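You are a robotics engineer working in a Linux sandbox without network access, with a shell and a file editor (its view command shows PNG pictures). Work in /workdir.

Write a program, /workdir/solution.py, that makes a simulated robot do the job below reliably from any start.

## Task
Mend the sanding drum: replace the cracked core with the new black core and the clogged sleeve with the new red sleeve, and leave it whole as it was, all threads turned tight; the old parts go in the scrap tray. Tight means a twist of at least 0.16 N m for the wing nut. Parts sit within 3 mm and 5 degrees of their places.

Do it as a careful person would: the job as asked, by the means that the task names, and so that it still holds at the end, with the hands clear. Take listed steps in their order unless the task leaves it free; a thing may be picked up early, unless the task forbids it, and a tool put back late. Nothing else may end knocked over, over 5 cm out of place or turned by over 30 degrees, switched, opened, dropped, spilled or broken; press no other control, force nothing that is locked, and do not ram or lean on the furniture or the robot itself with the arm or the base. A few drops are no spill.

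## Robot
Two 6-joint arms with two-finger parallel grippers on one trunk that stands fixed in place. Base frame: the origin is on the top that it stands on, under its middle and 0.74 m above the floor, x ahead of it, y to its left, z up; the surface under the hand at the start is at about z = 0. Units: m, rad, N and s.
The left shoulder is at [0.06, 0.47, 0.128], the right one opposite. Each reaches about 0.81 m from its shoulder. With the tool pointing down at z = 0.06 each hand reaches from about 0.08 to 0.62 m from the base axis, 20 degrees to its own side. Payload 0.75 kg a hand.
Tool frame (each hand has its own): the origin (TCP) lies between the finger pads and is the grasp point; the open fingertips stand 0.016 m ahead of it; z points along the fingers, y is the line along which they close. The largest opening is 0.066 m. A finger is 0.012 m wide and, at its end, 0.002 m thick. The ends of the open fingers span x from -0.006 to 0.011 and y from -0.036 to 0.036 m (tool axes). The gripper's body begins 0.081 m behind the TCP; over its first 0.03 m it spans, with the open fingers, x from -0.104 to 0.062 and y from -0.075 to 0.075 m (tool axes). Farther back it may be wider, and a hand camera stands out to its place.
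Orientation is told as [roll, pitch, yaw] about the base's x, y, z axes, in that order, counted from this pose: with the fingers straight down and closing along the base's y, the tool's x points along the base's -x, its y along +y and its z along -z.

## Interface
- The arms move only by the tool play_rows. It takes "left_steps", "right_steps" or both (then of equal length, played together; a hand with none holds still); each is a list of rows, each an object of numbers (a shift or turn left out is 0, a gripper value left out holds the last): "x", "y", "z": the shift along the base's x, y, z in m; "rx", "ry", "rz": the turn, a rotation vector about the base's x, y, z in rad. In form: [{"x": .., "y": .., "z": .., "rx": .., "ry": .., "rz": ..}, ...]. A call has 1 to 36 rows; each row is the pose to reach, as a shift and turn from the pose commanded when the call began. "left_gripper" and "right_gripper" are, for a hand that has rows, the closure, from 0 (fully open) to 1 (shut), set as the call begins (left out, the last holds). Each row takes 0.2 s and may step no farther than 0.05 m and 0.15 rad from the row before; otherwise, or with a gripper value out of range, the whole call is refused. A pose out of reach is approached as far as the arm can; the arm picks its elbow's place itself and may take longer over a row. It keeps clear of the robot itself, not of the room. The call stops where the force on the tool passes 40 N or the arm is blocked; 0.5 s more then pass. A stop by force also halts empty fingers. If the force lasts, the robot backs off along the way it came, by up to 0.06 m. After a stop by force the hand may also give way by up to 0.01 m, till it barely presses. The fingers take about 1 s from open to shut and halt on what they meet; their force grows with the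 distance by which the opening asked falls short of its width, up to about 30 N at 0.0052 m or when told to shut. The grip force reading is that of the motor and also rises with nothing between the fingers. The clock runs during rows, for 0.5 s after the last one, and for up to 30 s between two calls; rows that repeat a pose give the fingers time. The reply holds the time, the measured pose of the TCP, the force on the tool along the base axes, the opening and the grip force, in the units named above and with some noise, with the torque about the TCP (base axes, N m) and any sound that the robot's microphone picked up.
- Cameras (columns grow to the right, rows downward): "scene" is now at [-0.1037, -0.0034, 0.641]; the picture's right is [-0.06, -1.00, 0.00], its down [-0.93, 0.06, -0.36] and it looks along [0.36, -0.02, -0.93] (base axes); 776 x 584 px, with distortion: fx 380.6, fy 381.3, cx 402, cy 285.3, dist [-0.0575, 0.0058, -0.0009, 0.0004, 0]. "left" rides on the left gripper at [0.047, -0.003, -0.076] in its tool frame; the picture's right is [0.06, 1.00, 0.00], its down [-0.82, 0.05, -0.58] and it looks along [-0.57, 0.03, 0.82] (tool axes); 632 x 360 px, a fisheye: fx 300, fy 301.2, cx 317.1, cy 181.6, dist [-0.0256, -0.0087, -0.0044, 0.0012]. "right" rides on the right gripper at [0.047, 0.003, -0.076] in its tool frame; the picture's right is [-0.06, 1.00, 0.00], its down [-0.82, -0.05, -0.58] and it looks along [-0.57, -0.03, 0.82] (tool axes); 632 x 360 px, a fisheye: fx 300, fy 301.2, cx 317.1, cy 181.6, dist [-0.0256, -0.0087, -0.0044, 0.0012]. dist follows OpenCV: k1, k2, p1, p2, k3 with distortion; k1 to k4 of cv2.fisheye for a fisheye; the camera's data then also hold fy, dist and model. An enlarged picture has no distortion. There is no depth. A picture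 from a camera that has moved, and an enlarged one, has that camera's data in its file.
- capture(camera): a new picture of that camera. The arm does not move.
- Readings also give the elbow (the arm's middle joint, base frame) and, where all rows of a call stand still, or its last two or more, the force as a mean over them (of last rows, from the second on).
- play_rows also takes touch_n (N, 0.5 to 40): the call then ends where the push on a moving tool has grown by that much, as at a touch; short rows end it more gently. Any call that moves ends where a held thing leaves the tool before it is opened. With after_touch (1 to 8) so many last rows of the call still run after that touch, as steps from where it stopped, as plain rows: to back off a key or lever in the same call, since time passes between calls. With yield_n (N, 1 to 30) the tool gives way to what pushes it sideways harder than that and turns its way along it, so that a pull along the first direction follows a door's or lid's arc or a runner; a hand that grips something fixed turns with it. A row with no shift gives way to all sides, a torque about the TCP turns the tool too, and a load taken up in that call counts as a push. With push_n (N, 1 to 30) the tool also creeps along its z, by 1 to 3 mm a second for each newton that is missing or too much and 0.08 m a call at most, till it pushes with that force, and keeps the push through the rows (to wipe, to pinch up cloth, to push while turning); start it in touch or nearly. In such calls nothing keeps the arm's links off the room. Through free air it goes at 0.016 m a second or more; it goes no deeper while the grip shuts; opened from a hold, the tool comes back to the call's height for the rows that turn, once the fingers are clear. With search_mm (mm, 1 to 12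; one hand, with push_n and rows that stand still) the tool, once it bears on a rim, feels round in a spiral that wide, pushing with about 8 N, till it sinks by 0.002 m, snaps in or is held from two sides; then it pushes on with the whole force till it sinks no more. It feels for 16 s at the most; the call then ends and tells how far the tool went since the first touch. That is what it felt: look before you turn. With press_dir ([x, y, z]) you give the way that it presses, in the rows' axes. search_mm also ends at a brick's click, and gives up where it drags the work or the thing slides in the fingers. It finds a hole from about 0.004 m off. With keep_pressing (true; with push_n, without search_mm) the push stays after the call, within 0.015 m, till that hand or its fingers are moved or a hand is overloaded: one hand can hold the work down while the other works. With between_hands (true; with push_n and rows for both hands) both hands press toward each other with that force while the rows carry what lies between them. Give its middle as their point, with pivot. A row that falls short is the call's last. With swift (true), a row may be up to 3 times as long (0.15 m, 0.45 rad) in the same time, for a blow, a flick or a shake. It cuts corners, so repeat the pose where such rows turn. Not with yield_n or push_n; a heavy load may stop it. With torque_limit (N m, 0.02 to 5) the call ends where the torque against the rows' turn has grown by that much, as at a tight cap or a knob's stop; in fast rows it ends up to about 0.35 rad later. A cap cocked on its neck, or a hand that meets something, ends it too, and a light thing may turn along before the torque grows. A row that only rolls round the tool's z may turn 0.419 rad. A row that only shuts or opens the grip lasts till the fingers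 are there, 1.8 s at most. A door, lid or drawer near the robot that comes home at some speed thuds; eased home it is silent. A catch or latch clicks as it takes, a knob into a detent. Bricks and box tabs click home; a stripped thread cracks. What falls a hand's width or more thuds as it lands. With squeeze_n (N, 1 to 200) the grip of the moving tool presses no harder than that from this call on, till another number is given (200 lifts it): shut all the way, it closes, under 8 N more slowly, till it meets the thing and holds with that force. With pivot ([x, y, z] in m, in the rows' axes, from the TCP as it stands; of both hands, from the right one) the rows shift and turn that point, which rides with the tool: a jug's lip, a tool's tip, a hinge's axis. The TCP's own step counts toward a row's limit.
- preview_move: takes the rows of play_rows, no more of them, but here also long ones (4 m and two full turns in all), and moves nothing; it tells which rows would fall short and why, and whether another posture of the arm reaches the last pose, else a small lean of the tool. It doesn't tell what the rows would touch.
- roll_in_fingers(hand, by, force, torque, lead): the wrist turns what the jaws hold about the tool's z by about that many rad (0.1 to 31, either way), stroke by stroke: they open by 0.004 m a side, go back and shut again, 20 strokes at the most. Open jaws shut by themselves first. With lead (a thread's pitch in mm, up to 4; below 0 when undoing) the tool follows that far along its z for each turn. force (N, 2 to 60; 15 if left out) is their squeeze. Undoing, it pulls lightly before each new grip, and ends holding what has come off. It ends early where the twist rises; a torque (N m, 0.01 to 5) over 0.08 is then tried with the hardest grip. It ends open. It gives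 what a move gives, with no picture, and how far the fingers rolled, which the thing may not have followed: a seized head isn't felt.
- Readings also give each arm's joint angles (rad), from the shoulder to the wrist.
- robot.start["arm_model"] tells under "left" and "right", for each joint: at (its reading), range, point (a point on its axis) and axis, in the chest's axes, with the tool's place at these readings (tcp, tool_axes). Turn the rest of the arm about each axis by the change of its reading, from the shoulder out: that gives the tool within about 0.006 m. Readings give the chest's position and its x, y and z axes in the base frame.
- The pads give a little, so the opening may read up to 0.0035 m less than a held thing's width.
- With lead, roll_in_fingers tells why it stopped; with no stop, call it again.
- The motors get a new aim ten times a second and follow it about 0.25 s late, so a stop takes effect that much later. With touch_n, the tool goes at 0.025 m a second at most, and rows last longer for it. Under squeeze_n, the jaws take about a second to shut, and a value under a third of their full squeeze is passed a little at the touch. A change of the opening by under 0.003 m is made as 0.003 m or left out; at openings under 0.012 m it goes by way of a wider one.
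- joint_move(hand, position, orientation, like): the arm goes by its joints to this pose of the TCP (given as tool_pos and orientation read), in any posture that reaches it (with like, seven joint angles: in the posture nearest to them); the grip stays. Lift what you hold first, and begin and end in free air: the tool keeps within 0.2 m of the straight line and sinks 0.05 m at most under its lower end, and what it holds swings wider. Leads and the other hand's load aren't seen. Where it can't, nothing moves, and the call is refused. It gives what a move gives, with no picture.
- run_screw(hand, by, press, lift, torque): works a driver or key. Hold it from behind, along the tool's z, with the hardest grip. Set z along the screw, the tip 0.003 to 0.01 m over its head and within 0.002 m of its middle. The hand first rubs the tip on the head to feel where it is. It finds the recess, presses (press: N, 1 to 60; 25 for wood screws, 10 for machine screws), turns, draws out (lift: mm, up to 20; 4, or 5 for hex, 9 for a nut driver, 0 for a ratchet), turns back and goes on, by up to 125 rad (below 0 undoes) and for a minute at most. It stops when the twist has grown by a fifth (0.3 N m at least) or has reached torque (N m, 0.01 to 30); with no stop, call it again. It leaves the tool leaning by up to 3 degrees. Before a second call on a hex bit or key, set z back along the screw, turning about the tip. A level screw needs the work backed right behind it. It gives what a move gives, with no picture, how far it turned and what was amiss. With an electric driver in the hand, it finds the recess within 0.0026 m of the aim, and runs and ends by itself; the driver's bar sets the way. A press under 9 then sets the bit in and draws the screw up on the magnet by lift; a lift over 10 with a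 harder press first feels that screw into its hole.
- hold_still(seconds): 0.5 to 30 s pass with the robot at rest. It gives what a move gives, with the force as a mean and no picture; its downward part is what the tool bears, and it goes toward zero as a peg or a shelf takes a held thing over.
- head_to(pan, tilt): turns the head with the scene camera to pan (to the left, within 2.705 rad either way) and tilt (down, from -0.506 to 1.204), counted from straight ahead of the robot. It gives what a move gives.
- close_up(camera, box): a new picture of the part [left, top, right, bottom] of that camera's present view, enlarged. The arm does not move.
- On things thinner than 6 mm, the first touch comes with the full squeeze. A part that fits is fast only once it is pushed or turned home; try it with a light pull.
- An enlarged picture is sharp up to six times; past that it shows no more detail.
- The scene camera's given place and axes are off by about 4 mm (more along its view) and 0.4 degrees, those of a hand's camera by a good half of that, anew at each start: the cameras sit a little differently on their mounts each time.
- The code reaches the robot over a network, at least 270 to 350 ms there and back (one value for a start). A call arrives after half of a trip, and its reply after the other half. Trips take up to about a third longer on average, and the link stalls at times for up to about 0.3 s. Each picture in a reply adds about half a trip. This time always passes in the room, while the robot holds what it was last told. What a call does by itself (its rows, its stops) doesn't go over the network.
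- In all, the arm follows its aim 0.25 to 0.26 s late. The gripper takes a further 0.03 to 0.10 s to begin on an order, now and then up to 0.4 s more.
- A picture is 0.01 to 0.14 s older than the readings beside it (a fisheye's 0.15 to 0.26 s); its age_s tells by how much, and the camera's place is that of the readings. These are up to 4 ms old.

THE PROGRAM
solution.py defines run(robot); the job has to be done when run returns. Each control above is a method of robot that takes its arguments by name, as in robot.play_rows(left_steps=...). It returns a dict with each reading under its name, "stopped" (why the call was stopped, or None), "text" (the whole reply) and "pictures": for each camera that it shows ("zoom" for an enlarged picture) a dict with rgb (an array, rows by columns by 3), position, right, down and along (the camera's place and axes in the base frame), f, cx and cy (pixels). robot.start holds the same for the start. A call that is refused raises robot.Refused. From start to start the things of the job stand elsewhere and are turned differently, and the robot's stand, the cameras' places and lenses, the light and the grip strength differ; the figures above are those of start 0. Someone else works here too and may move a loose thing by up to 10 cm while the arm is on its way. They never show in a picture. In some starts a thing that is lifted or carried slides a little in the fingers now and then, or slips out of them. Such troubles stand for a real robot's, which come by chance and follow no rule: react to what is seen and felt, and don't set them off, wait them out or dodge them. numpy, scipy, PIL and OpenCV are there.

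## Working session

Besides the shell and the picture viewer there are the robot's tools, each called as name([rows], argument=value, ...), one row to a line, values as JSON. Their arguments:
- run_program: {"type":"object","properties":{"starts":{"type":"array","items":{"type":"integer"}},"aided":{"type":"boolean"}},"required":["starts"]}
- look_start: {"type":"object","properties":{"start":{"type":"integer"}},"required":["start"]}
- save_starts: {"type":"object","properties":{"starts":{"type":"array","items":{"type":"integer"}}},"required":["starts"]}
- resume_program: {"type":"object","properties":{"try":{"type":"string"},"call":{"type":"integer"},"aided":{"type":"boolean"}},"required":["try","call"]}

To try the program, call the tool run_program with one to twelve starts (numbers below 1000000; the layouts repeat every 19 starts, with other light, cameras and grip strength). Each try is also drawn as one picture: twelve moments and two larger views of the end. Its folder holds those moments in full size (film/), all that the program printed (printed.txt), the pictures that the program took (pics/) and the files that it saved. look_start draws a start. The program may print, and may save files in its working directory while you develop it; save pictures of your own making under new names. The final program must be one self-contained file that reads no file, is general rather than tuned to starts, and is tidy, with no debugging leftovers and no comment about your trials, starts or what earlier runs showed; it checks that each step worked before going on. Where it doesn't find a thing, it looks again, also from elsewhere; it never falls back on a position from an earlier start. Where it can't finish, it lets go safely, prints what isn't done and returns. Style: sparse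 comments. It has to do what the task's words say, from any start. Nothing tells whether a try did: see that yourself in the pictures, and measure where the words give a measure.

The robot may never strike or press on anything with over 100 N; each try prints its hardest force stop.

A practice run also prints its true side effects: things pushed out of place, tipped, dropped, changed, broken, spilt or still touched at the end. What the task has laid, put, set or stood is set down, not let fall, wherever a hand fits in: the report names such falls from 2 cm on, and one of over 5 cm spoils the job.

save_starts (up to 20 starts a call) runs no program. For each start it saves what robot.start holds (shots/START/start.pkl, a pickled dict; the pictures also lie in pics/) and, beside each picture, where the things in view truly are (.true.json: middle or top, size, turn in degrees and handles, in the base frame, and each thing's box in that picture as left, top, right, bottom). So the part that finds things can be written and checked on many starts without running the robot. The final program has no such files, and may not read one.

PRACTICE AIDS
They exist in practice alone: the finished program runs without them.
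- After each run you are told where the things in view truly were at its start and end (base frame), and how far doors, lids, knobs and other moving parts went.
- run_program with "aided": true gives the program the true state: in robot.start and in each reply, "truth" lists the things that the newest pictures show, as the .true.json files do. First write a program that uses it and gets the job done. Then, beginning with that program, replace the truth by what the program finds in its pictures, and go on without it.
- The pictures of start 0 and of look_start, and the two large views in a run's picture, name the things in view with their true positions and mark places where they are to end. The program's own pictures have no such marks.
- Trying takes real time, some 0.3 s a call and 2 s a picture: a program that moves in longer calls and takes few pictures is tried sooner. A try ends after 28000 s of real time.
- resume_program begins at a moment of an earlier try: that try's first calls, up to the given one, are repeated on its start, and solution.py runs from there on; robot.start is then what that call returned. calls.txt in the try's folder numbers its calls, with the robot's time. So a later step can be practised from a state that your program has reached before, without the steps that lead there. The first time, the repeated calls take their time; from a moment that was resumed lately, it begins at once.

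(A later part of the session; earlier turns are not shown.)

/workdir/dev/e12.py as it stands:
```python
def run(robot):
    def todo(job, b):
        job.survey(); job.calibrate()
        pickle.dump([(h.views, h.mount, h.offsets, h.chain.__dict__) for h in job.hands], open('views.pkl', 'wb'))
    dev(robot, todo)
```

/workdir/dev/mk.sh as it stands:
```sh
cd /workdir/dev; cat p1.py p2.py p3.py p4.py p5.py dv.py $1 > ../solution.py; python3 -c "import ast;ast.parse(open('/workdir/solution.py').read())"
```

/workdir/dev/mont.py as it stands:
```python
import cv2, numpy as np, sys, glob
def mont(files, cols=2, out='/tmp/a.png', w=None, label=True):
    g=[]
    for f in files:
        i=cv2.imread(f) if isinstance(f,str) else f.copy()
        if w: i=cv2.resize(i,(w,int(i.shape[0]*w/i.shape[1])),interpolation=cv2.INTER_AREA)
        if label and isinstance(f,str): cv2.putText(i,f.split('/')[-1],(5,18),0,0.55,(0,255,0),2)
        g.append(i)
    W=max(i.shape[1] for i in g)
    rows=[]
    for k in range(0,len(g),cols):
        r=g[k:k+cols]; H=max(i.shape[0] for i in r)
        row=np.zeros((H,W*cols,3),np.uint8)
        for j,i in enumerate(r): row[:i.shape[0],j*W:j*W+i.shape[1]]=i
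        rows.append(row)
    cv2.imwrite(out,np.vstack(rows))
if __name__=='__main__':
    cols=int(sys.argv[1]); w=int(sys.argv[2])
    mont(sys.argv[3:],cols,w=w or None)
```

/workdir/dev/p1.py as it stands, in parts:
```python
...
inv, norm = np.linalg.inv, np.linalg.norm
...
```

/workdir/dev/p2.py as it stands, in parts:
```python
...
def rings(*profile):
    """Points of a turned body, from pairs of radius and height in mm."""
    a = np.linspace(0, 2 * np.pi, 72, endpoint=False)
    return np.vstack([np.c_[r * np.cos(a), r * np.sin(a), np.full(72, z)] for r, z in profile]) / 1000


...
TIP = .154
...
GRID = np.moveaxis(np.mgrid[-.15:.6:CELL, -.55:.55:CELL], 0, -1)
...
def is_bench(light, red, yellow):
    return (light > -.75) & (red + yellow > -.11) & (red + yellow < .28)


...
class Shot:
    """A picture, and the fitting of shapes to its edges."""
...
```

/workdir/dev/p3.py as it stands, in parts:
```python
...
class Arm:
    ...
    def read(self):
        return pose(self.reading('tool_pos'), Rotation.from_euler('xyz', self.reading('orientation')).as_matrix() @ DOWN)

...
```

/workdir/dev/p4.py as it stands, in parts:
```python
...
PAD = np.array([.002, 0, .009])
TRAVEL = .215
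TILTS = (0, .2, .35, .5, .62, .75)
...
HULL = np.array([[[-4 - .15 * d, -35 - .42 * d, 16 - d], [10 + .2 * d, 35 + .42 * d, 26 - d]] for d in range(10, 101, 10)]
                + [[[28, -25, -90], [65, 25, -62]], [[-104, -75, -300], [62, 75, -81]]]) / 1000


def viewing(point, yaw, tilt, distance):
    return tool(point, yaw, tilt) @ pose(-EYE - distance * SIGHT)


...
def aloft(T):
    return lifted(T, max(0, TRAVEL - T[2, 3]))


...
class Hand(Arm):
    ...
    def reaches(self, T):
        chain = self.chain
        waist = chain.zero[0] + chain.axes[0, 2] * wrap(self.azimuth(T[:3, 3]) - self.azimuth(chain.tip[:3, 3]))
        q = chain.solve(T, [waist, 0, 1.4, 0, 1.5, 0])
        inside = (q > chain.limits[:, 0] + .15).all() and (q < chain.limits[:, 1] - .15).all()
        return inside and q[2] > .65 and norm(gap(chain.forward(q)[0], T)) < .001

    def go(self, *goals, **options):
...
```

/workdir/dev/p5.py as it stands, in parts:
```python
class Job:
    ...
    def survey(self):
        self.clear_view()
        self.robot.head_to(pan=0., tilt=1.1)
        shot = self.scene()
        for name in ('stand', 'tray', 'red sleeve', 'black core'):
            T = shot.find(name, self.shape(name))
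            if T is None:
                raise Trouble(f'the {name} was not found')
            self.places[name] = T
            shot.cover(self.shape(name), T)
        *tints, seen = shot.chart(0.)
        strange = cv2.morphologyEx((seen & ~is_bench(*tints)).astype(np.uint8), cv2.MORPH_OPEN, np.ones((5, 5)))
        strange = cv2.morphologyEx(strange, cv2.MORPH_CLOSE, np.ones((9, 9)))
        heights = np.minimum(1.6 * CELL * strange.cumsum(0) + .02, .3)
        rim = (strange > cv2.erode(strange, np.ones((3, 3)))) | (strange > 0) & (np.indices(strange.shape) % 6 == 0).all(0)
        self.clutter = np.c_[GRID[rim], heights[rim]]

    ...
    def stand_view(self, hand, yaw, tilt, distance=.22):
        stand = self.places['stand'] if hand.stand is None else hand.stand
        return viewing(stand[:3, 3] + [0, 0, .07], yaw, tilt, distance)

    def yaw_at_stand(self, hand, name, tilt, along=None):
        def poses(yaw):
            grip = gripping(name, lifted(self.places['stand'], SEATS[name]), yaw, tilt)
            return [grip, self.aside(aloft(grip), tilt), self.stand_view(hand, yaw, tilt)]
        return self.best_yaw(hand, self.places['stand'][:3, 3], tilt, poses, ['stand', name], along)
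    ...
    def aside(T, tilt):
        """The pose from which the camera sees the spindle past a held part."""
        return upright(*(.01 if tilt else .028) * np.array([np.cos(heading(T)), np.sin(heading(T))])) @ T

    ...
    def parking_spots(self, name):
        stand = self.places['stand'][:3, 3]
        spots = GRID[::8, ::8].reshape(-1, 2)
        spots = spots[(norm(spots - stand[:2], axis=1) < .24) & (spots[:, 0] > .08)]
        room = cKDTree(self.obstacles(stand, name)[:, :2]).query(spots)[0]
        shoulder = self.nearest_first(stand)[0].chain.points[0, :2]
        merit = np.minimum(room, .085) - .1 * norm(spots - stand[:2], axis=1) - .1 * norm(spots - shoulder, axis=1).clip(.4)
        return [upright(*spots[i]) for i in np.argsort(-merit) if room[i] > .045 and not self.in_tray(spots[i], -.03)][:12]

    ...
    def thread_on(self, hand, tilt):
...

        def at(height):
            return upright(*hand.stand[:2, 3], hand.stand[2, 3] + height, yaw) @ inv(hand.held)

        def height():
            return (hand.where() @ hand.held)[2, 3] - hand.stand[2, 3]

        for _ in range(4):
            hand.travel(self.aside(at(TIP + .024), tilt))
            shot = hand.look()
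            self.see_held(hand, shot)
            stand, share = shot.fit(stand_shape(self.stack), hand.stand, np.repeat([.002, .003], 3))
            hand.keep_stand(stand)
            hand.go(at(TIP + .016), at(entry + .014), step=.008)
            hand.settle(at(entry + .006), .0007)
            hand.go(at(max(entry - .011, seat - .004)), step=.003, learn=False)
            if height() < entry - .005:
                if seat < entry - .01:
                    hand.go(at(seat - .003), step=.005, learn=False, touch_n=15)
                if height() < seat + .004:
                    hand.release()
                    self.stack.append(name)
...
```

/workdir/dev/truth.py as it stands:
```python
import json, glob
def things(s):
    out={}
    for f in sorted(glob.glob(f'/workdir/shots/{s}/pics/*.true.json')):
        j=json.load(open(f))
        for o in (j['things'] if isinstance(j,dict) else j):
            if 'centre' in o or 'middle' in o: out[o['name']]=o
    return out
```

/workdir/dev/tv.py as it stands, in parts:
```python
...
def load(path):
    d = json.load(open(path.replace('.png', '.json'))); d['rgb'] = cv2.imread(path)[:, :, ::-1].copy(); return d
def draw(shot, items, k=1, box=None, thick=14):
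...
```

```bash
cd /workdir/dev; python3 - <<'EOF'
s=open('p4.py').read()
s=s.replace("TRAVEL = .215","TRAVEL = .205").replace("q[2] > .65","q[2] > .62")
s=s.replace('''def viewing(''','''# The robot's own parts on the bench: the leaning post of its head, and the foot of an arm.
POST = np.vstack([rings((42, z)) - [z / 6000, 0, 0] for z in range(50, 400, 25)])[::4]
FOOT = rings((110, 20), (75, 80), (60, 160))[::2]


def viewing(''').replace("]) / 1000\n\n\n# The robot's","]) / 1000\n# The robot's")
open('p4.py','w').write(s)
s=open('p5.py').read()
s=s.replace("(seen & ~is_bench(*tints)).astype","(seen & ~is_bench(*tints) & (tints[0] > -.9)).astype")
s=s.replace("        self.clutter = np.c_[GRID[rim], heights[rim]]","""        feet = [FOOT + [*hand.chain.points[0, :2], 0] for hand in self.hands]
        self.clutter = np.vstack([np.c_[GRID[rim], heights[rim]], POST, *feet])""")
s=s.replace("TIP + .024","TIP + .02").replace("hand.go(at(TIP + .016), at(entry + .014), step=.008)","hand.go(at(TIP + .014), at(entry + .014), step=.008)")
s=s.replace("- .1 * norm(spots - shoulder, axis=1).clip(.4)","- .4 * norm(spots - shoulder, axis=1).clip(.45)")
s=s.replace("return [grip, self.aside(aloft(grip), tilt), self.stand_view(hand, yaw, tilt)]","above = aloft(grip) if name in self.stack else self.aside(aloft(grip), tilt)\n            return [grip, above, self.stand_view(hand, yaw, tilt)]")
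open('p5.py','w').write(s)
EOF
python3 t7.py | cut -c1-200; sh mk.sh e12.py
```

```text
0.30000000000000004 0.7 0.7
0 [20 -1]  | r t0.00 1.9 -2.2 [ 9 -9] | r t0.00 0.0 -2.2 [ 25 -13] | r t0.00 0.2 0.8 | r t0.00 0.2 0.0 | l t0.00 0.0 -0.5 | l t0.00 0.0 -0.5 | r t0.00 -2.2 0.0 | r t0.00 -2.2 0.0 5s
1 [30  9]  | l t0.00 1.0 0.0 [17  9] | l t0.00 0.0 0.0 [33 25] | r t0.50 0.0 0.2 | r t0.50 0.0 0.2 | l t0.50 2.2 0.0 | l t0.00 0.0 0.0 | l t0.00 0.0 0.0 | l t0.00 0.0 0.0 9s
2 [30  9]  | l t0.00 1.0 0.0 [17  9] | l t0.00 0.0 0.0 [19 21] | r t0.50 0.0 0.2 | r t0.50 0.0 1.2 | l t0.00 0.5 0.0 | l t0.00 0.0 0.0 | l t0.00 0.0 0.0 | l t0.00 0.0 0.0 10s
3 [16 10]  | l t0.00 1.4 0.0 [ 9 25] | l t0.00 0.0 -0.5 [27 11] | r t0.35 0.2 0.2 | r t0.35 0.2 1.0 | l t0.00 0.0 0.0 | l t0.20 1.2 0.0 | l t0.00 -0.5 0.0 | l t0.00 0.0 0.0 9s
4 [20  9]  | l t0.00 1.2 -0.2 [19 25] | l t0.00 0.0 0.5 [ 9 21] | r t0.35 0.0 0.0 | r t0.35 0.0 0.8 | l t0.00 0.0 0.0 | l t0.00 -2.2 0.0 | l t0.00 -0.2 0.0 | l t0.00 -0.2 0.0 9s
5 [25  4]  | l t0.00 1.2 0.8 [11  9] | l t0.00 0.0 -1.0 [31 19] | r t0.20 0.0 0.0 | r t0.20 0.0 0.0 | l t0.00 -1.0 -0.2 | l t0.00 0.0 -0.2 | l t0.00 -1.0 0.0 | l t0.00 0.8 0.0 8s
6 [25 -6]  | r t0.00 -1.1 -2.2 [11 -9] | r t0.00 0.0 0.0 [ 17 -19] | r t0.00 0.0 0.8 | r t0.00 0.0 1.0 | r t0.00 -1.0 0.0 | l t0.35 1.0 0.0 | r t0.00 0.0 0.0 | r t0.00 -2.2 0.0 6s
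7 [26  9]  | l t0.00 1.1 0.2 [13  9] | l t0.00 0.0 -0.2 [13 19] | r t0.35 0.0 -0.2 | r t0.35 0.0 -0.2 | l t0.00 0.0 0.0 | l t0.00 -0.2 0.0 | l t0.00 -0.2 0.0 | l t0.00 0.2 0.0 9s
8 [31 -6]  | r t0.00 -1.0 0.0 [17 -5] | r t0.00 0.0 -0.2 [ 19 -17] | r t0.00 0.0 0.5 | r t0.00 0.0 0.8 | r t0.20 0.5 0.0 | l t0.35 0.0 0.0 | r t0.00 -0.2 0.0 | r t0.00 0.0 0.0 8s
9 [26  4]  | l t0.00 1.1 2.0 [13 11] | l t0.00 0.0 0.0 [19 19] | r t0.20 0.0 0.0 | r t0.20 0.0 0.8 | r t0.50 1.0 0.0 | l t0.00 0.0 0.0 | l t0.00 0.0 0.0 | l t0.00 2.0 0.0 10s
10 [30  4]  | l t0.20 1.1 -0.2 [17  5] | l t0.00 -0.8 0.2 [17 15] | l t0.35 0.2 -0.2 | r t0.35 0.0 0.5 | l t0.00 0.0 -0.8 | l t0.00 2.2 -0.8 | l t0.00 0.2 -0.8 | l t0.00 -0.2 -0.8 9s
11 [25 -6]  | r t0.00 2.0 -0.2 [13 -5] | r t0.00 0.5 1.2 [ 33 -27] | r t0.00 0.5 0.2 | r t0.00 0.5 0.2 | l t0.35 0.2 0.0 | l t0.35 0.0 0.0 | r t0.00 1.2 0.5 | r t0.00 -0.2 0.5 9s
12 [30  4]  | l t0.00 1.1 0.0 [25 21] | l t0.00 0.0 -0.2 [15  1] | r t0.20 0.0 0.0 | r t0.20 0.0 0.8 | l t0.00 -0.5 -0.2 | l t0.00 -0.2 -0.2 | l t0.00 -0.2 -0.2 | l t0.00 0.0 -0.2 9s
13 [30  0]  | r t0.20 -1.1 0.2 [17 -5] | r t0.20 0.0 0.2 [ 29 -15] | r t0.20 0.0 0.5 | r t0.20 0.0 1.0 | l t0.20 0.0 0.0 | l t0.20 0.0 0.0 | r t0.20 0.2 0.0 | r t0.20 0.2 0.0 9s
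14 [30  9]  | l t0.00 1.0 0.5 [27 23] | l t0.00 0.0 0.0 [17 21] | r t0.50 0.0 -0.2 | r t0.50 0.0 0.5 | l t0.00 0.0 0.0 | l t0.00 0.0 0.0 | l t0.00 0.0 0.0 | l t0.00 0.5 0.0 10s
15 [20  9]  | l t0.00 1.2 0.2 [23 25] | l t0.00 0.0 1.2 [31 11] | r t0.35 0.0 0.0 | r t0.35 0.0 0.0 | l t0.00 -1.8 0.0 | l t0.00 0.0 0.0 | l t0.00 1.2 0.0 | l t0.00 0.2 0.0 9s
16 [30  9]  | l t0.00 1.0 0.0 [17  9] | l t0.00 0.0 -0.5 [19 19] | r t0.50 0.0 0.2 | r t0.50 0.0 1.2 | l t0.00 0.0 0.0 | l t0.00 0.0 0.0 | l t0.00 -0.5 0.0 | l t0.00 0.0 0.0 10s
17 [30  8]  | l t0.00 1.0 0.0 [17  9] | l t0.00 0.0 0.0 [21 27] | r t0.50 0.0 0.0 | r t0.50 0.0 0.8 | l t0.00 0.2 0.0 | l t0.00 0.0 0.0 | l t0.00 0.0 0.0 | l t0.00 0.0 0.0 10s
18 [30  9]  | l t0.00 1.0 -0.2 [17  9] | l t0.00 0.0 -0.2 [11 17] | r t0.50 0.0 0.0 | r t0.50 0.0 0.8 | l t0.00 0.0 0.0 | l t0.00 0.0 0.0 | l t0.00 -0.2 0.0 | l t0.00 -0.2 0.0 9s
```

run_program(starts=[0,1,7,10,18,20], aided=true)

```text
start 0: the program ran to its end; ended at 33 s after 17 calls; force stops 0; side effects: none; picture: runs/016_start0/film.png
truly, at the start (base frame, m): guide wheel middle [0.2, -0.01, 0.068], turned -90.0 degrees; black core middle [0.18, 0.303, 0.025], turned 166.0 degrees; red sleeve middle [0.007, 0.253, 0.025], turned -158.0 degrees; clamp washer middle [0.2, -0.01, 0.13], turned -90.0 degrees; wing nut middle [0.2, -0.01, 0.149], turned -90.0 degrees; cracked core middle [0.2, -0.01, 0.099], turned -90.0 degrees; clogged sleeve middle [0.2, -0.01, 0.099], turned -90.0 degrees; scrap tray top [0.161, -0.278, 0.004], turned -99.0 degrees; oil can middle [0.53, 0.52, 0.093], turned -60.0 degrees; scrap tray middle [0.161, -0.278, 0.018], turned -99.0 degrees
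truly, at the end (base frame, m): guide wheel middle [0.2, -0.01, 0.068], turned -90.0 degrees; black core middle [0.18, 0.303, 0.025], turned 166.0 degrees; red sleeve middle [0.007, 0.253, 0.025], turned -158.0 degrees; clamp washer middle [0.2, -0.01, 0.13], turned -90.0 degrees; wing nut middle [0.2, -0.01, 0.149], turned -90.0 degrees; cracked core middle [0.2, -0.01, 0.099], turned -90.0 degrees; clogged sleeve middle [0.2, -0.01, 0.099], turned -90.0 degrees; scrap tray top [0.161, -0.278, 0.004], turned -99.0 degrees; leaflet middle [0.416, -0.065, 0.133], turned -84.0 degrees; scrap tray middle [0.161, -0.278, 0.018], turned -99.0 degrees
FAIL 17 Trouble('the fingertips were not recognised')

start 1: the program ran to its end; ended at 56 s after 29 calls; force stops 0; side effects: none; picture: runs/016_start1/film.png
truly, at the start (base frame, m): guide wheel middle [0.3, 0.09, 0.068], turned -90.0 degrees; black core middle [0.197, 0.394, 0.025], turned 142.0 degrees; red sleeve middle [0.212, 0.269, 0.025], turned 114.0 degrees; clamp washer middle [0.3, 0.09, 0.13], turned -90.0 degrees; wing nut middle [0.3, 0.09, 0.149], turned -90.0 degrees; clogged sleeve middle [0.3, 0.09, 0.099], turned -90.0 degrees; scrap tray top [0.167, -0.215, 0.004], turned -93.0 degrees; scrap tray middle [0.167, -0.215, 0.018], turned -93.0 degrees
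truly, at the end (base frame, m): guide wheel middle [0.3, 0.09, 0.068], turned -90.0 degrees; black core middle [0.197, 0.394, 0.025], turned 142.0 degrees; red sleeve middle [0.212, 0.269, 0.025], turned 114.0 degrees; clamp washer middle [0.3, 0.09, 0.13], turned -90.0 degrees; wing nut middle [0.3, 0.09, 0.149], turned -90.0 degrees; clogged sleeve middle [0.3, 0.09, 0.099], turned -90.0 degrees; scrap tray top [0.167, -0.215, 0.004], turned -93.0 degrees; leaflet middle [0.538, -0.018, 0.133], turned -82.0 degrees; scrap tray middle [0.167, -0.215, 0.018], turned -93.0 degrees

start 7: the program ran to its end; ended at 16 s after 9 calls; force stops 0; side effects: none; picture: runs/016_start7/film.png
truly, at the start (base frame, m): guide wheel middle [0.25, 0.09, 0.068], turned -90.0 degrees; black core middle [0.321, 0.333, 0.025], turned -32.0 degrees; red sleeve middle [0.227, 0.25, 0.025], turned -161.0 degrees; clamp washer middle [0.25, 0.09, 0.13], turned -90.0 degrees; wing nut middle [0.25, 0.09, 0.149], turned -90.0 degrees; clogged sleeve middle [0.25, 0.09, 0.099], turned -90.0 degrees; scrap tray top [0.114, -0.188, 0.004], turned -118.0 degrees; leaflet middle [0.533, 0.208, 0.133], turned -80.0 degrees
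truly, at the end (base frame, m): guide wheel middle [0.25, 0.09, 0.068], turned -90.0 degrees; black core middle [0.321, 0.333, 0.025], turned -32.0 degrees; red sleeve middle [0.227, 0.25, 0.025], turned -161.0 degrees; clamp washer middle [0.25, 0.09, 0.13], turned -90.0 degrees; wing nut middle [0.25, 0.09, 0.149], turned -90.0 degrees; clogged sleeve middle [0.25, 0.09, 0.099], turned -90.0 degrees; scrap tray top [0.114, -0.188, 0.004], turned -118.0 degrees; leaflet middle [0.533, 0.208, 0.133], turned -80.0 degrees; scrap tray middle [0.114, -0.188, 0.018], turned -118.0 degrees
FAIL 9 Mishap('the stand was not recognised')

start 10: the program ran to its end; ended at 58 s after 28 calls; force stops 0; side effects: none; picture: runs/016_start10/film.png
truly, at the start (base frame, m): guide wheel middle [0.3, 0.04, 0.068], turned -90.0 degrees; black core middle [0.247, 0.283, 0.025], turned 170.0 degrees; red sleeve middle [0.294, 0.157, 0.025], turned -171.0 degrees; clamp washer middle [0.3, 0.04, 0.13], turned -90.0 degrees; wing nut middle [0.3, 0.04, 0.149], turned -90.0 degrees; clogged sleeve middle [0.3, 0.04, 0.099], turned -90.0 degrees; scrap tray top [0.174, -0.149, 0.004], turned -79.0 degrees
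truly, at the end (base frame, m): guide wheel middle [0.3, 0.04, 0.068], turned -90.0 degrees; black core middle [0.247, 0.283, 0.025], turned 170.0 degrees; red sleeve middle [0.294, 0.157, 0.025], turned -171.0 degrees; clamp washer middle [0.3, 0.04, 0.13], turned -90.0 degrees; wing nut middle [0.3, 0.04, 0.149], turned -90.0 degrees; clogged sleeve middle [0.3, 0.04, 0.099], turned -90.0 degrees; scrap tray top [0.174, -0.149, 0.004], turned -79.0 degrees; leaflet middle [0.482, -0.077, 0.133], turned -89.0 degrees; scrap tray middle [0.174, -0.149, 0.018], turned -79.0 degrees

start 18: the program ran to its end; ended at 56 s after 29 calls; force stops 0; side effects: none; picture: runs/016_start18/film.png
truly, at the start (base frame, m): guide wheel middle [0.3, 0.09, 0.068], turned -90.0 degrees; black core middle [0.219, 0.196, 0.025], turned 176.0 degrees; red sleeve middle [0.308, 0.283, 0.025], turned 82.0 degrees; clamp washer middle [0.3, 0.09, 0.13], turned -90.0 degrees; wing nut middle [0.3, 0.09, 0.149], turned -90.0 degrees; clogged sleeve middle [0.3, 0.09, 0.099], turned -90.0 degrees; scrap tray top [0.272, -0.207, 0.004], turned -79.0 degrees; scrap tray middle [0.272, -0.207, 0.018], turned -79.0 degrees
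truly, at the end (base frame, m): guide wheel middle [0.3, 0.09, 0.068], turned -90.0 degrees; black core middle [0.219, 0.196, 0.025], turned 176.0 degrees; red sleeve middle [0.308, 0.283, 0.025], turned 82.0 degrees; clamp washer middle [0.3, 0.09, 0.13], turned -90.0 degrees; wing nut middle [0.3, 0.09, 0.149], turned -90.0 degrees; clogged sleeve middle [0.3, 0.09, 0.099], turned -90.0 degrees; scrap tray top [0.272, -0.207, 0.004], turned -79.0 degrees; leaflet middle [0.553, -0.02, 0.133], turned -81.0 degrees; scrap tray middle [0.272, -0.207, 0.018], turned -79.0 degrees

start 20: the program ran to its end; ended at 46 s after 23 calls; force stops 0; side effects: none; picture: runs/016_start20/film.png
truly, at the start (base frame, m): guide wheel middle [0.3, 0.09, 0.068], turned -90.0 degrees; black core middle [0.197, 0.394, 0.025], turned 142.0 degrees; red sleeve middle [0.212, 0.269, 0.025], turned 114.0 degrees; clamp washer middle [0.3, 0.09, 0.13], turned -90.0 degrees; wing nut middle [0.3, 0.09, 0.149], turned -90.0 degrees; clogged sleeve middle [0.3, 0.09, 0.099], turned -90.0 degrees; scrap tray top [0.167, -0.215, 0.004], turned -93.0 degrees; scrap tray middle [0.167, -0.215, 0.018], turned -93.0 degrees
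truly, at the end (base frame, m): guide wheel middle [0.3, 0.09, 0.068], turned -90.0 degrees; black core middle [0.197, 0.394, 0.025], turned 142.0 degrees; red sleeve middle [0.212, 0.269, 0.025], turned 114.0 degrees; clamp washer middle [0.3, 0.09, 0.13], turned -90.0 degrees; wing nut middle [0.3, 0.09, 0.149], turned -90.0 degrees; cracked core middle [0.3, 0.09, 0.099], turned -90.0 degrees; clogged sleeve middle [0.3, 0.09, 0.099], turned -90.0 degrees; scrap tray top [0.167, -0.215, 0.004], turned -93.0 degrees; leaflet middle [0.538, -0.018, 0.133], turned -82.0 degrees; scrap tray middle [0.167, -0.215, 0.018], turned -93.0 degrees
FAIL 23 Mishap('the stand was not recognised')
```

```bash
cd /workdir/dev; cat > sf.py <<'EOF'
"""show fits: sf.py cols width run:pic[,pic] ..."""
from tv import *
def fits(run): return pickle.load(open(glob.glob(f'/workdir/runs/{run}')[0]+'/fits.pkl','rb'))
def picpath(run,pic):
    f=glob.glob(f'/workdir/runs/{run}/pics/{pic:03d}_*.png')
    return f[0]
def reshot(run,f):
    sh=Shot(load(picpath(run,f['pic']))); sh.T=f['cam']; sh.covers=list(f['covers']); return sh
def picture(run,pic,F=None):
    F=[f for f in (F or fits(run)) if f['pic']==pic]; im=None
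    best={}
    for f in F:
        k=(f['who'],len(f['shape']),len(f['shape'][0][0]))
        if k not in best or f['q']>best[k]['q']: best[k]=f
    if not F: im=cv2.imread(picpath(run,pic))
    for f in best.values():
        sh=reshot(run,f)
        if im is not None: 
            base=im; a=draw(sh,[(f['shape'],f['T'])],thick=22); b=draw(sh,[]); m=(a!=b).any(2); base[m]=a[m]
        else: im=draw(sh,[(f['shape'],f['T'])],thick=22)
    cv2.putText(im,'%s %d '%(run,pic)+' '.join('%.2f'%f['q'] for f in best.values()),(5,22),0,.7,(255,0,0),2)
    return im
if __name__=='__main__':
    ims=[]
    for a in sys.argv[3:]:
        run,pics=a.split(':'); F=fits(run)
        for p in (sorted({f['pic'] for f in F}) if pics=='all' else map(int,pics.split(','))): ims.append(picture(run,p,F))
    mont(ims,int(sys.argv[1]),w=int(sys.argv[2]))
EOF
for s in 0 1 7 20; do echo; cat ../runs/016_start$s/trace.txt | grep -v '^ \|^$\|^Mish\|^Troub' | cut -c1-190; done; ls ../runs/016_start0/pics
```

```text
7 11s     fit sight_fingers q0.94 [302.8 470.  317.9] r[   0.  -179.9   -0.1] d [ 1.8  0.4 -1.6]
7 11s   sight_fingers [ 1.8 -0.4 -1.6] r[0. 0. 0.]
9 16s     fit see_stand q0.95 [196.1 -17.2   3.5] r[-1.4 -0.2 -1.9] d [ -2.8 -11.5   3.5]
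9 16s     fit see_nut q0.74 [195.6 -13.9 138.2] r[-1.4 -0.1 15.1] d [-0.1 -0.  -1.2]
9 16s     fit see_nut q0.96 [195.6 -14.  138.2] r[-1.3 -0.2 -1.7] d [-0.  -0.1 -1.3]
9 16s     fit see_nut q0.95 [195.6 -14.  138.1] r[-1.3 -0.2 -1.8] d [ 0.  -0.1 -1.3]
9 16s   see_stand l [198.   -6.5  -0. ] r[ 0.   0.  -1.2] off [-6.  2.  4. -4. 18.  5.] nut z134.7 yaw 89  wing nut [200 -10 149] y-90.0 t0
11 21s     fit see_stand q0.86 [200.   -7.   -0.9] r[ 0.1  0.2 -1.3] d [ 2.  -0.5 -0.9]
11 21s     fit see_nut q0.61 [200.6  -7.2 133.7] r[  0.3  -0.1 157.1] d [ 0.   0.  -0.1]
11 21s     fit see_nut q0.64 [200.6  -7.3 133.8] r[  0.3  -0.1 164.8] d [ 0. -0. -0.]
11 21s     fit see_nut q0.83 [200.6  -7.2 134. ] r[ 0.   0.2 -1.3] d [0.1 0.  0.2]
11 21s   see_stand l [199.7  -7.7  -0.5] r[ 0.   0.  -0.3] off [-3. -0.  7. -5. 16. 24.] nut z134.9 yaw 90  wing nut [200 -10 149] y-90.0 t0
13 27s     fit see_stand q1.00 [197.4  -8.   -0.2] r[ 0.2 -0.3 -0.3] d [-2.3 -0.4  0.3]
13 27s     fit see_nut q0.77 [196.8  -8.6 134.4] r[ -0.7  -0.3 178.5] d [ 0.  -0.  -0.3]
13 27s     fit see_nut q0.62 [196.8  -8.6 134.3] r[-0.2 -0.4 97.4] d [ 0.  -0.  -0.4]
13 27s     fit see_nut q0.82 [196.8  -8.6 134.6] r[ 0.2 -0.4 -0.2] d [-0.  -0.  -0.2]
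13 27s   see_stand l [197.2  -8.2  -0.2] r[ 0.   0.  -0.4] off [-5. -2. 10. -3. 14. 20.] nut z134.8 yaw 90  wing nut [200 -10 149] y-90.0 t0
15 31s     fit see_stand q0.98 [198.3  -6.4  -0.2] r[-0.  -0.1 -0.4] d [ 1.2  1.8 -0. ]
15 31s     fit see_nut q0.67 [198.2  -6.3 134.4] r[-0.2 -0.3 22.5] d [-0.1  0.  -0.1]
15 31s     fit see_nut q0.72 [198.2  -6.4 134.2] r[-0.1 -0.3  6.4] d [-0.1 -0.1 -0.3]
15 31s     fit see_nut q0.86 [198.2  -6.5 134.2] r[-0.1 -0.3 -0. ] d [-0.  -0.1 -0.4]
15 31s   see_stand l [198.2  -6.5  -0.1] r[ 0.   0.  -0.5] off [-5. -1.  8. -3. 16. 19.] nut z134.4 yaw 90  wing nut [200 -10 149] y-90.0 t0
17 33s     fit sight_fingers q0.56 [ 297.6 -470.7  326.6] r[  0.5 179.1   0.3] d [-0.7 -0.9  2.8]
17 33s   sight_fingers [0. 0. 0.] r[0. 0. 0.]
17 33s FAIL Traceback (most recent call last):
<run_path>.Trouble: the fingertips were not recognised

7 11s     fit sight_fingers q0.71 [300.9 471.  317.4] r[ -0.2 179.8  -0.1] d [-0.1  1.1 -3.2]
7 11s   sight_fingers [-0.1 -1.1 -3.2] r[ 0.  0. -0.]
9 15s     fit see_stand q0.61 [305.3  89.1   8.2] r[-1.9 -2.6 -0.5] d [ 2.  -2.4  8.2]
9 15s     fit see_nut q0.49 [299.   93.5 145.3] r[-2.1 -2.5  9.6] d [-0.1 -0.   1.3]
9 15s     fit see_nut q0.59 [299.2  93.6 146.4] r[ -4.1   2.7 177.4] d [0.2 0.1 2.4]
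9 15s     fit see_nut q0.59 [299.2  93.6 146.7] r[-1.8 -2.6 -1.9] d [0.1 0.1 2.7]
9 15s   see_stand l [293.9 100.3  -0.1] r[0.  0.  0.7] off [-12.  21.  -6.  21.  34.  12.] nut z138.4 yaw 89  wing nut [300  90 149] y-90.0 t0
11 20s     fit see_stand q0.96 [292.5  98.3  -7.9] r[1.4 1.7 0.5] d [-1.4 -2.1 -7.7]
11 20s     fit see_nut q0.60 [296.7  95.  127.9] r[  1.    2.  -31.4] d [-0.1  0.1 -2.5]
11 20s     fit see_nut q0.63 [296.7  95.  127.8] r[  1.    2.  -24.6] d [-0.1  0.2 -2.6]
11 20s     fit see_nut q0.88 [296.7  95.  127.5] r[  -2.7    2.3 -179.9] d [-0.2  0.1 -2.9]
11 20s   see_stand l [297.9  94.6  -4.8] r[ 0.   0.  -2.5] off [-13.   8.   2.  17.  16. -41.] nut z135.5 yaw 87  wing nut [300  90 149] y-90.0 t0
13 26s     fit see_stand q1.00 [299.6  97.2  -4.3] r[ 1.6  0.2 -2.8] d [1.7 2.7 0.5]
13 26s     fit see_nut q0.64 [300.1  93.5 130.3] r[  1.2   1.4 -88.1] d [-0.   0.1 -0.8]
13 26s     fit see_nut q0.76 [300.1  93.5 130.5] r[  0.1  -2.7 178.1] d [-0.   0.1 -0.7]
13 26s     fit see_nut q0.78 [300.1  93.5 130.6] r[  0.1  -2.6 176.8] d [-0.1  0.1 -0.6]
13 26s   see_stand l [299.4  92.9  -1.1] r[ 0.   0.  -0.5] off [-12.   1.   1.  19.  13.   0.] nut z134.9 yaw 89  wing nut [300  90 149] y-90.0 t0
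15 31s     fit see_stand q0.86 [299.2  93.8  -1. ] r[ 0.5  0.1 -0.6] d [-0.2  0.9  0.1]
15 31s     fit see_nut q0.73 [299.3  92.6 133.6] r[   0.2    0.8 -168.7] d [-0.1 -0.1 -0.3]
15 31s     fit see_nut q0.61 [299.3  92.6 133.6] r[   0.3    0.8 -154.7] d [-0.1 -0.1 -0.3]
15 31s     fit see_nut q0.82 [299.3  92.6 133.5] r[ -0.2  -0.9 179.3] d [-0.1 -0.1 -0.4]
15 31s   see_stand l [299.5  92.1  -0.6] r[ 0.   0.  -0.7] off [-13.  -0.   2.  20.  10.  -4.] nut z134.6 yaw 89  wing nut [300  90 149] y-90.0 t0
17 32s     fit sight_fingers q0.99 [ 299.8 -471.1  322.7] r[ -0.5 179.1  -0.2] d [ 1.5 -0.7 -0.5]
17 32s   sight_fingers [ 1.4  0.7 -0.6] r[-0.1  0.   0.1]
21 43s     fit see_stand q0.93 [297.7 104.    3.8] r[ 3.5  1.2 -4.2] d [-5.5 12.5  3.8]
21 43s     fit see_nut q0.67 [300.4  95.4 139. ] r[  3.6   1.3 -10.6] d [ 0.1 -0.1  0.9]
21 43s     fit see_nut q0.64 [300.3  95.4 139.1] r[  3.4   1.8 -25.8] d [ 0.  -0.1  1. ]
21 43s     fit see_nut q0.84 [300.4  95.4 139.1] r[  1.7  -5.6 175.8] d [ 0.1 -0.1  1. ]
21 43s   see_stand r [300.6  80.1  -0.2] r[ 0.   0.  -2.6] off [  6.   0.  -6. -38.  51. -32.] nut z135.6 yaw 87  wing nut [300  90 149] y-90.0 t0
23 46s     fit see_stand q0.95 [299.2  79.8   0.7] r[-0.2  0.3 -2.4] d [-1.4 -0.3  0.9]
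23 46s     fit see_nut q0.53 [299.9  80.4 136.2] r[ -0.1   0.1 -15.6] d [-0.1  0.1 -0.1]
23 46s     fit see_nut q0.54 [299.9  80.3 136.2] r[ -0.2   0.1 -39. ] d [-0.1  0.1 -0.1]
23 46s     fit see_nut q0.69 [300.   80.3 136.2] r[  0.2   0.1 177.1] d [-0.1  0.  -0. ]
23 46s   see_stand r [300.6  81.9   0.3] r[ 0.   0.  -1.6] off [  5.   1.  -5. -37.  45. -48.] nut z135.5 yaw 88  wing nut [300  90 149] y-90.0 t0
26 51s     fit see_stand q0.98 [299.3  82.6   0. ] r[ 0.   0.1 -1.6] d [-1.3  0.7 -0.2]
26 51s     fit see_nut q0.62 [299.8  82.4 135.5] r[  -0.     0.3 -164.6] d [ 0.2 -0.  -0.1]
26 51s     fit see_nut q0.68 [299.7  82.5 135.5] r[  -0.1    0.2 -159.3] d [ 0.1  0.  -0.1]
26 51s     fit see_nut q0.84 [299.8  82.5 135.5] r[  0.1  -0.2 178.4] d [ 0.2  0.  -0.1]
26 51s   see_stand r [299.9  82.6   0. ] r[ 0.   0.  -1.1] off [  4.   2.  -7. -37.  45. -56.] nut z135.4 yaw 89  wing nut [300  90 149] y-90.0 t0
29 56s     fit see_stand q0.90 [299.5  82.8   1. ] r[ 0.4  0.2 -1.1] d [-0.4  0.2  1. ]
29 56s     fit see_nut q0.58 [299.9  81.9 136. ] r[  0.4   0.2 -25.5] d [-0.1  0.1 -0.5]
29 56s     fit see_nut q0.54 [299.9  81.9 136. ] r[  0.4   0.3 -40.6] d [-0.1  0.1 -0.4]
29 56s     fit see_nut q0.75 [299.9  81.9 136. ] r[  0.2  -0.6 178.7] d [-0.1  0.1 -0.5]
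29 56s   see_stand r [300.   81.6   0.8] r[ 0.   0.  -0.8] off [  3.   3.  -7. -37.  46. -62.] nut z134.9 yaw 89  wing nut [300  90 149] y-90.0 t0

7 11s     fit sight_fingers q1.00 [299.3 467.4 321.8] r[  -0.1 -179.8    0.2] d [ 0.3 -2.1  2.4]
7 11s   sight_fingers [0.3 2.1 2.4] r[-0.  -0.  -0.1]
9 15s     fit see_stand q0.44 [246.3  81.   -3.5] r[-7.9 -2.7 -1.5] d [-12.3 -11.2  -3.5]
9 15s FAIL Traceback (most recent call last):
<run_path>.Mishap: the stand was not recognised

7 10s     fit sight_fingers q1.00 [303.3 469.2 321.7] r[   0.1 -179.9   -0.3] d [ 3.3 -0.4  1.4]
7 10s   sight_fingers [3.3 0.4 1.4] r[ 0.1  0.  -0.1]
9 14s     fit see_stand q0.80 [301.6  93.3   2.1] r[-0.2 -0.8 -1.3] d [0.4 1.6 2.1]
9 14s     fit see_nut q0.77 [299.2  93.4 138.6] r[-0.1 -1.  -0.9] d [-0.5 -0.3  0.5]
9 14s     fit see_nut q0.77 [299.2  93.4 138.6] r[ -1.5   0.1 177.2] d [-0.5 -0.3  0.5]
9 14s     fit see_nut q0.78 [299.2  93.4 138.6] r[-0.1 -1.  -1.2] d [-0.5 -0.3  0.5]
9 14s   see_stand l [298.5  94.1  -0. ] r[ 0.   0.  -0.8] off [-5.  6. -2. 10.  5.  5.] nut z136.5 yaw 89  wing nut [300  90 149] y-90.0 t0
11 19s     fit see_stand q0.98 [301.6  94.7  -2.8] r[ 1.1  0.  -0.9] d [ 3.1  0.6 -2.8]
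11 19s     fit see_nut q0.79 [301.4  91.9 131.3] r[ -0.   -1.7 178.9] d [ 0.2  0.  -2.3]
11 19s     fit see_nut q0.63 [301.4  91.9 131.2] r[  0.2  -1.7 167.3] d [ 0.2  0.  -2.4]
11 19s     fit see_nut q0.79 [301.4  91.9 131.3] r[ 1.1 -0.  -1. ] d [ 0.2  0.  -2.3]
11 19s   see_stand l [300.8  92.   -1.4] r[ 0.   0.  -0.6] off [-5. -3.  6. 15. -2.  9.] nut z134.2 yaw 89  wing nut [300  90 149] y-90.0 t0
13 25s     fit see_stand q0.99 [298.   88.4  -0.7] r[-0.1 -0.  -0.5] d [-2.7 -3.5  0.7]
13 25s     fit see_nut q0.61 [297.7  88.7 134.8] r[  0.   -0.2 -83.3] d [0.  0.3 1.2]
13 25s     fit see_nut q0.77 [297.7  88.7 134.8] r[ -0.2   0.2 178.8] d [-0.   0.3  1.3]
13 25s     fit see_nut q0.75 [297.7  88.7 134.9] r[ -0.3   0.2 179.5] d [-0.   0.3  1.4]
13 25s   see_stand l [297.7  90.7  -0.3] r[0.  0.  0.2] off [-7. -7. 12. 15. -1. 20.] nut z135.5 yaw 89  wing nut [300  90 149] y-90.0 t0
15 29s     fit see_stand q0.90 [297.9  94.5  -0.5] r[0.4 0.1 0.1] d [ 0.2  3.8 -0.2]
15 29s     fit see_nut q0.65 [298.1  93.6 134.3] r[  -0.1    0.5 -168.1] d [ 0.2  0.1 -0.7]
15 29s     fit see_nut q0.60 [298.1  93.5 134.8] r[   0.2    0.5 -149.4] d [ 0.1 -0.1 -0.2]
15 29s     fit see_nut q0.78 [298.1  93.6 134.2] r[  0.1  -0.6 179.8] d [ 0.2  0.  -0.8]
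15 29s   see_stand l [298.5  93.1  -0.3] r[0.  0.  0.1] off [-7. -7. 11. 15. -3. 19.] nut z134.7 yaw 90  wing nut [300  90 149] y-90.0 t0
17 31s     fit sight_fingers q0.89 [ 297.8 -472.3  322.9] r[  0.3 179.2   0.1] d [-0.2 -1.8 -0.7]
17 31s   sight_fingers [-0.2  1.8 -0.7] r[-0.  0. -0.]
21 42s     fit see_stand q0.50 [300.3 118.7 -44.6] r[13.2 -3.1 -3.2] d [ -0.9  26.9 -44.6]
21 42s     fit see_nut q0.51 [292.2  88.1  86.7] r[  10.1   14.5 -139.7] d [-0.  -0.1  0.3]
21 42s     fit see_nut q0.51 [292.3  88.3  85.5] r[ 12.7   8.7 -98.3] d [ 0.1  0.1 -0.8]
21 42s     fit see_nut q0.43 [292.1  88.3  86.1] r[   9.    16.2 -151.6] d [-0.2  0.1 -0.3]
21 42s   see_stand r [271.3 -35.6  -0.7] r[ 0.   0.  -6.2] off [ -33. -101.  -59.  -38.  388.   -0.] nut z135.0 yaw -54  wing nut [300  90 149] y-90.0 t0
23 46s     fit see_stand q0.16 [274.  -18.3  -9.7] r[ 2.9 -1.4 -5.7] d [ 2.7 17.3 -9. ]
23 46s FAIL Traceback (most recent call last):
<run_path>.Mishap: the stand was not recognised
000_left.json
000_left.png
000_right.json
000_right.png
000_scene.json
000_scene.png
006_scene.json
006_scene.png
008_zoom.json
008_zoom.png
011_zoom.json
011_zoom.png
013_zoom.json
013_zoom.png
016_zoom.json
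016_zoom.png
018_zoom.json
018_zoom.png
021_zoom.json
021_zoom.png
```

```bash
cd /workdir/dev; python3 - <<'EOF'
s=open('sf.py').read()
a=s.index("def picpath"); b=s.index("def reshot")
s=s[:a]+'''import functools
@functools.lru_cache(None)
def picmap(run):
    L=pickle.load(open(f'/workdir/runs/{run}/log.pkl','rb')); ids=[x[0] for x in L if x[1] in ('capture','close_up')]
    f=[p for p in sorted(glob.glob(f'/workdir/runs/{run}/pics/*.png'),key=lambda p:int(p.split('/')[-1].split('_')[0])) if '/000_' not in p]
    return dict(zip(ids[::-1],f[::-1]))
def picpath(run,pic): return picmap(run)[pic]
'''+s[b:]
open('sf.py','w').write(s)
EOF
python3 sf.py 4 470 016_start0:9,11,17 016_start1:7,9,15,21,29 016_start7:9 016_start20:9,21,15
```

```text
(no output)
```

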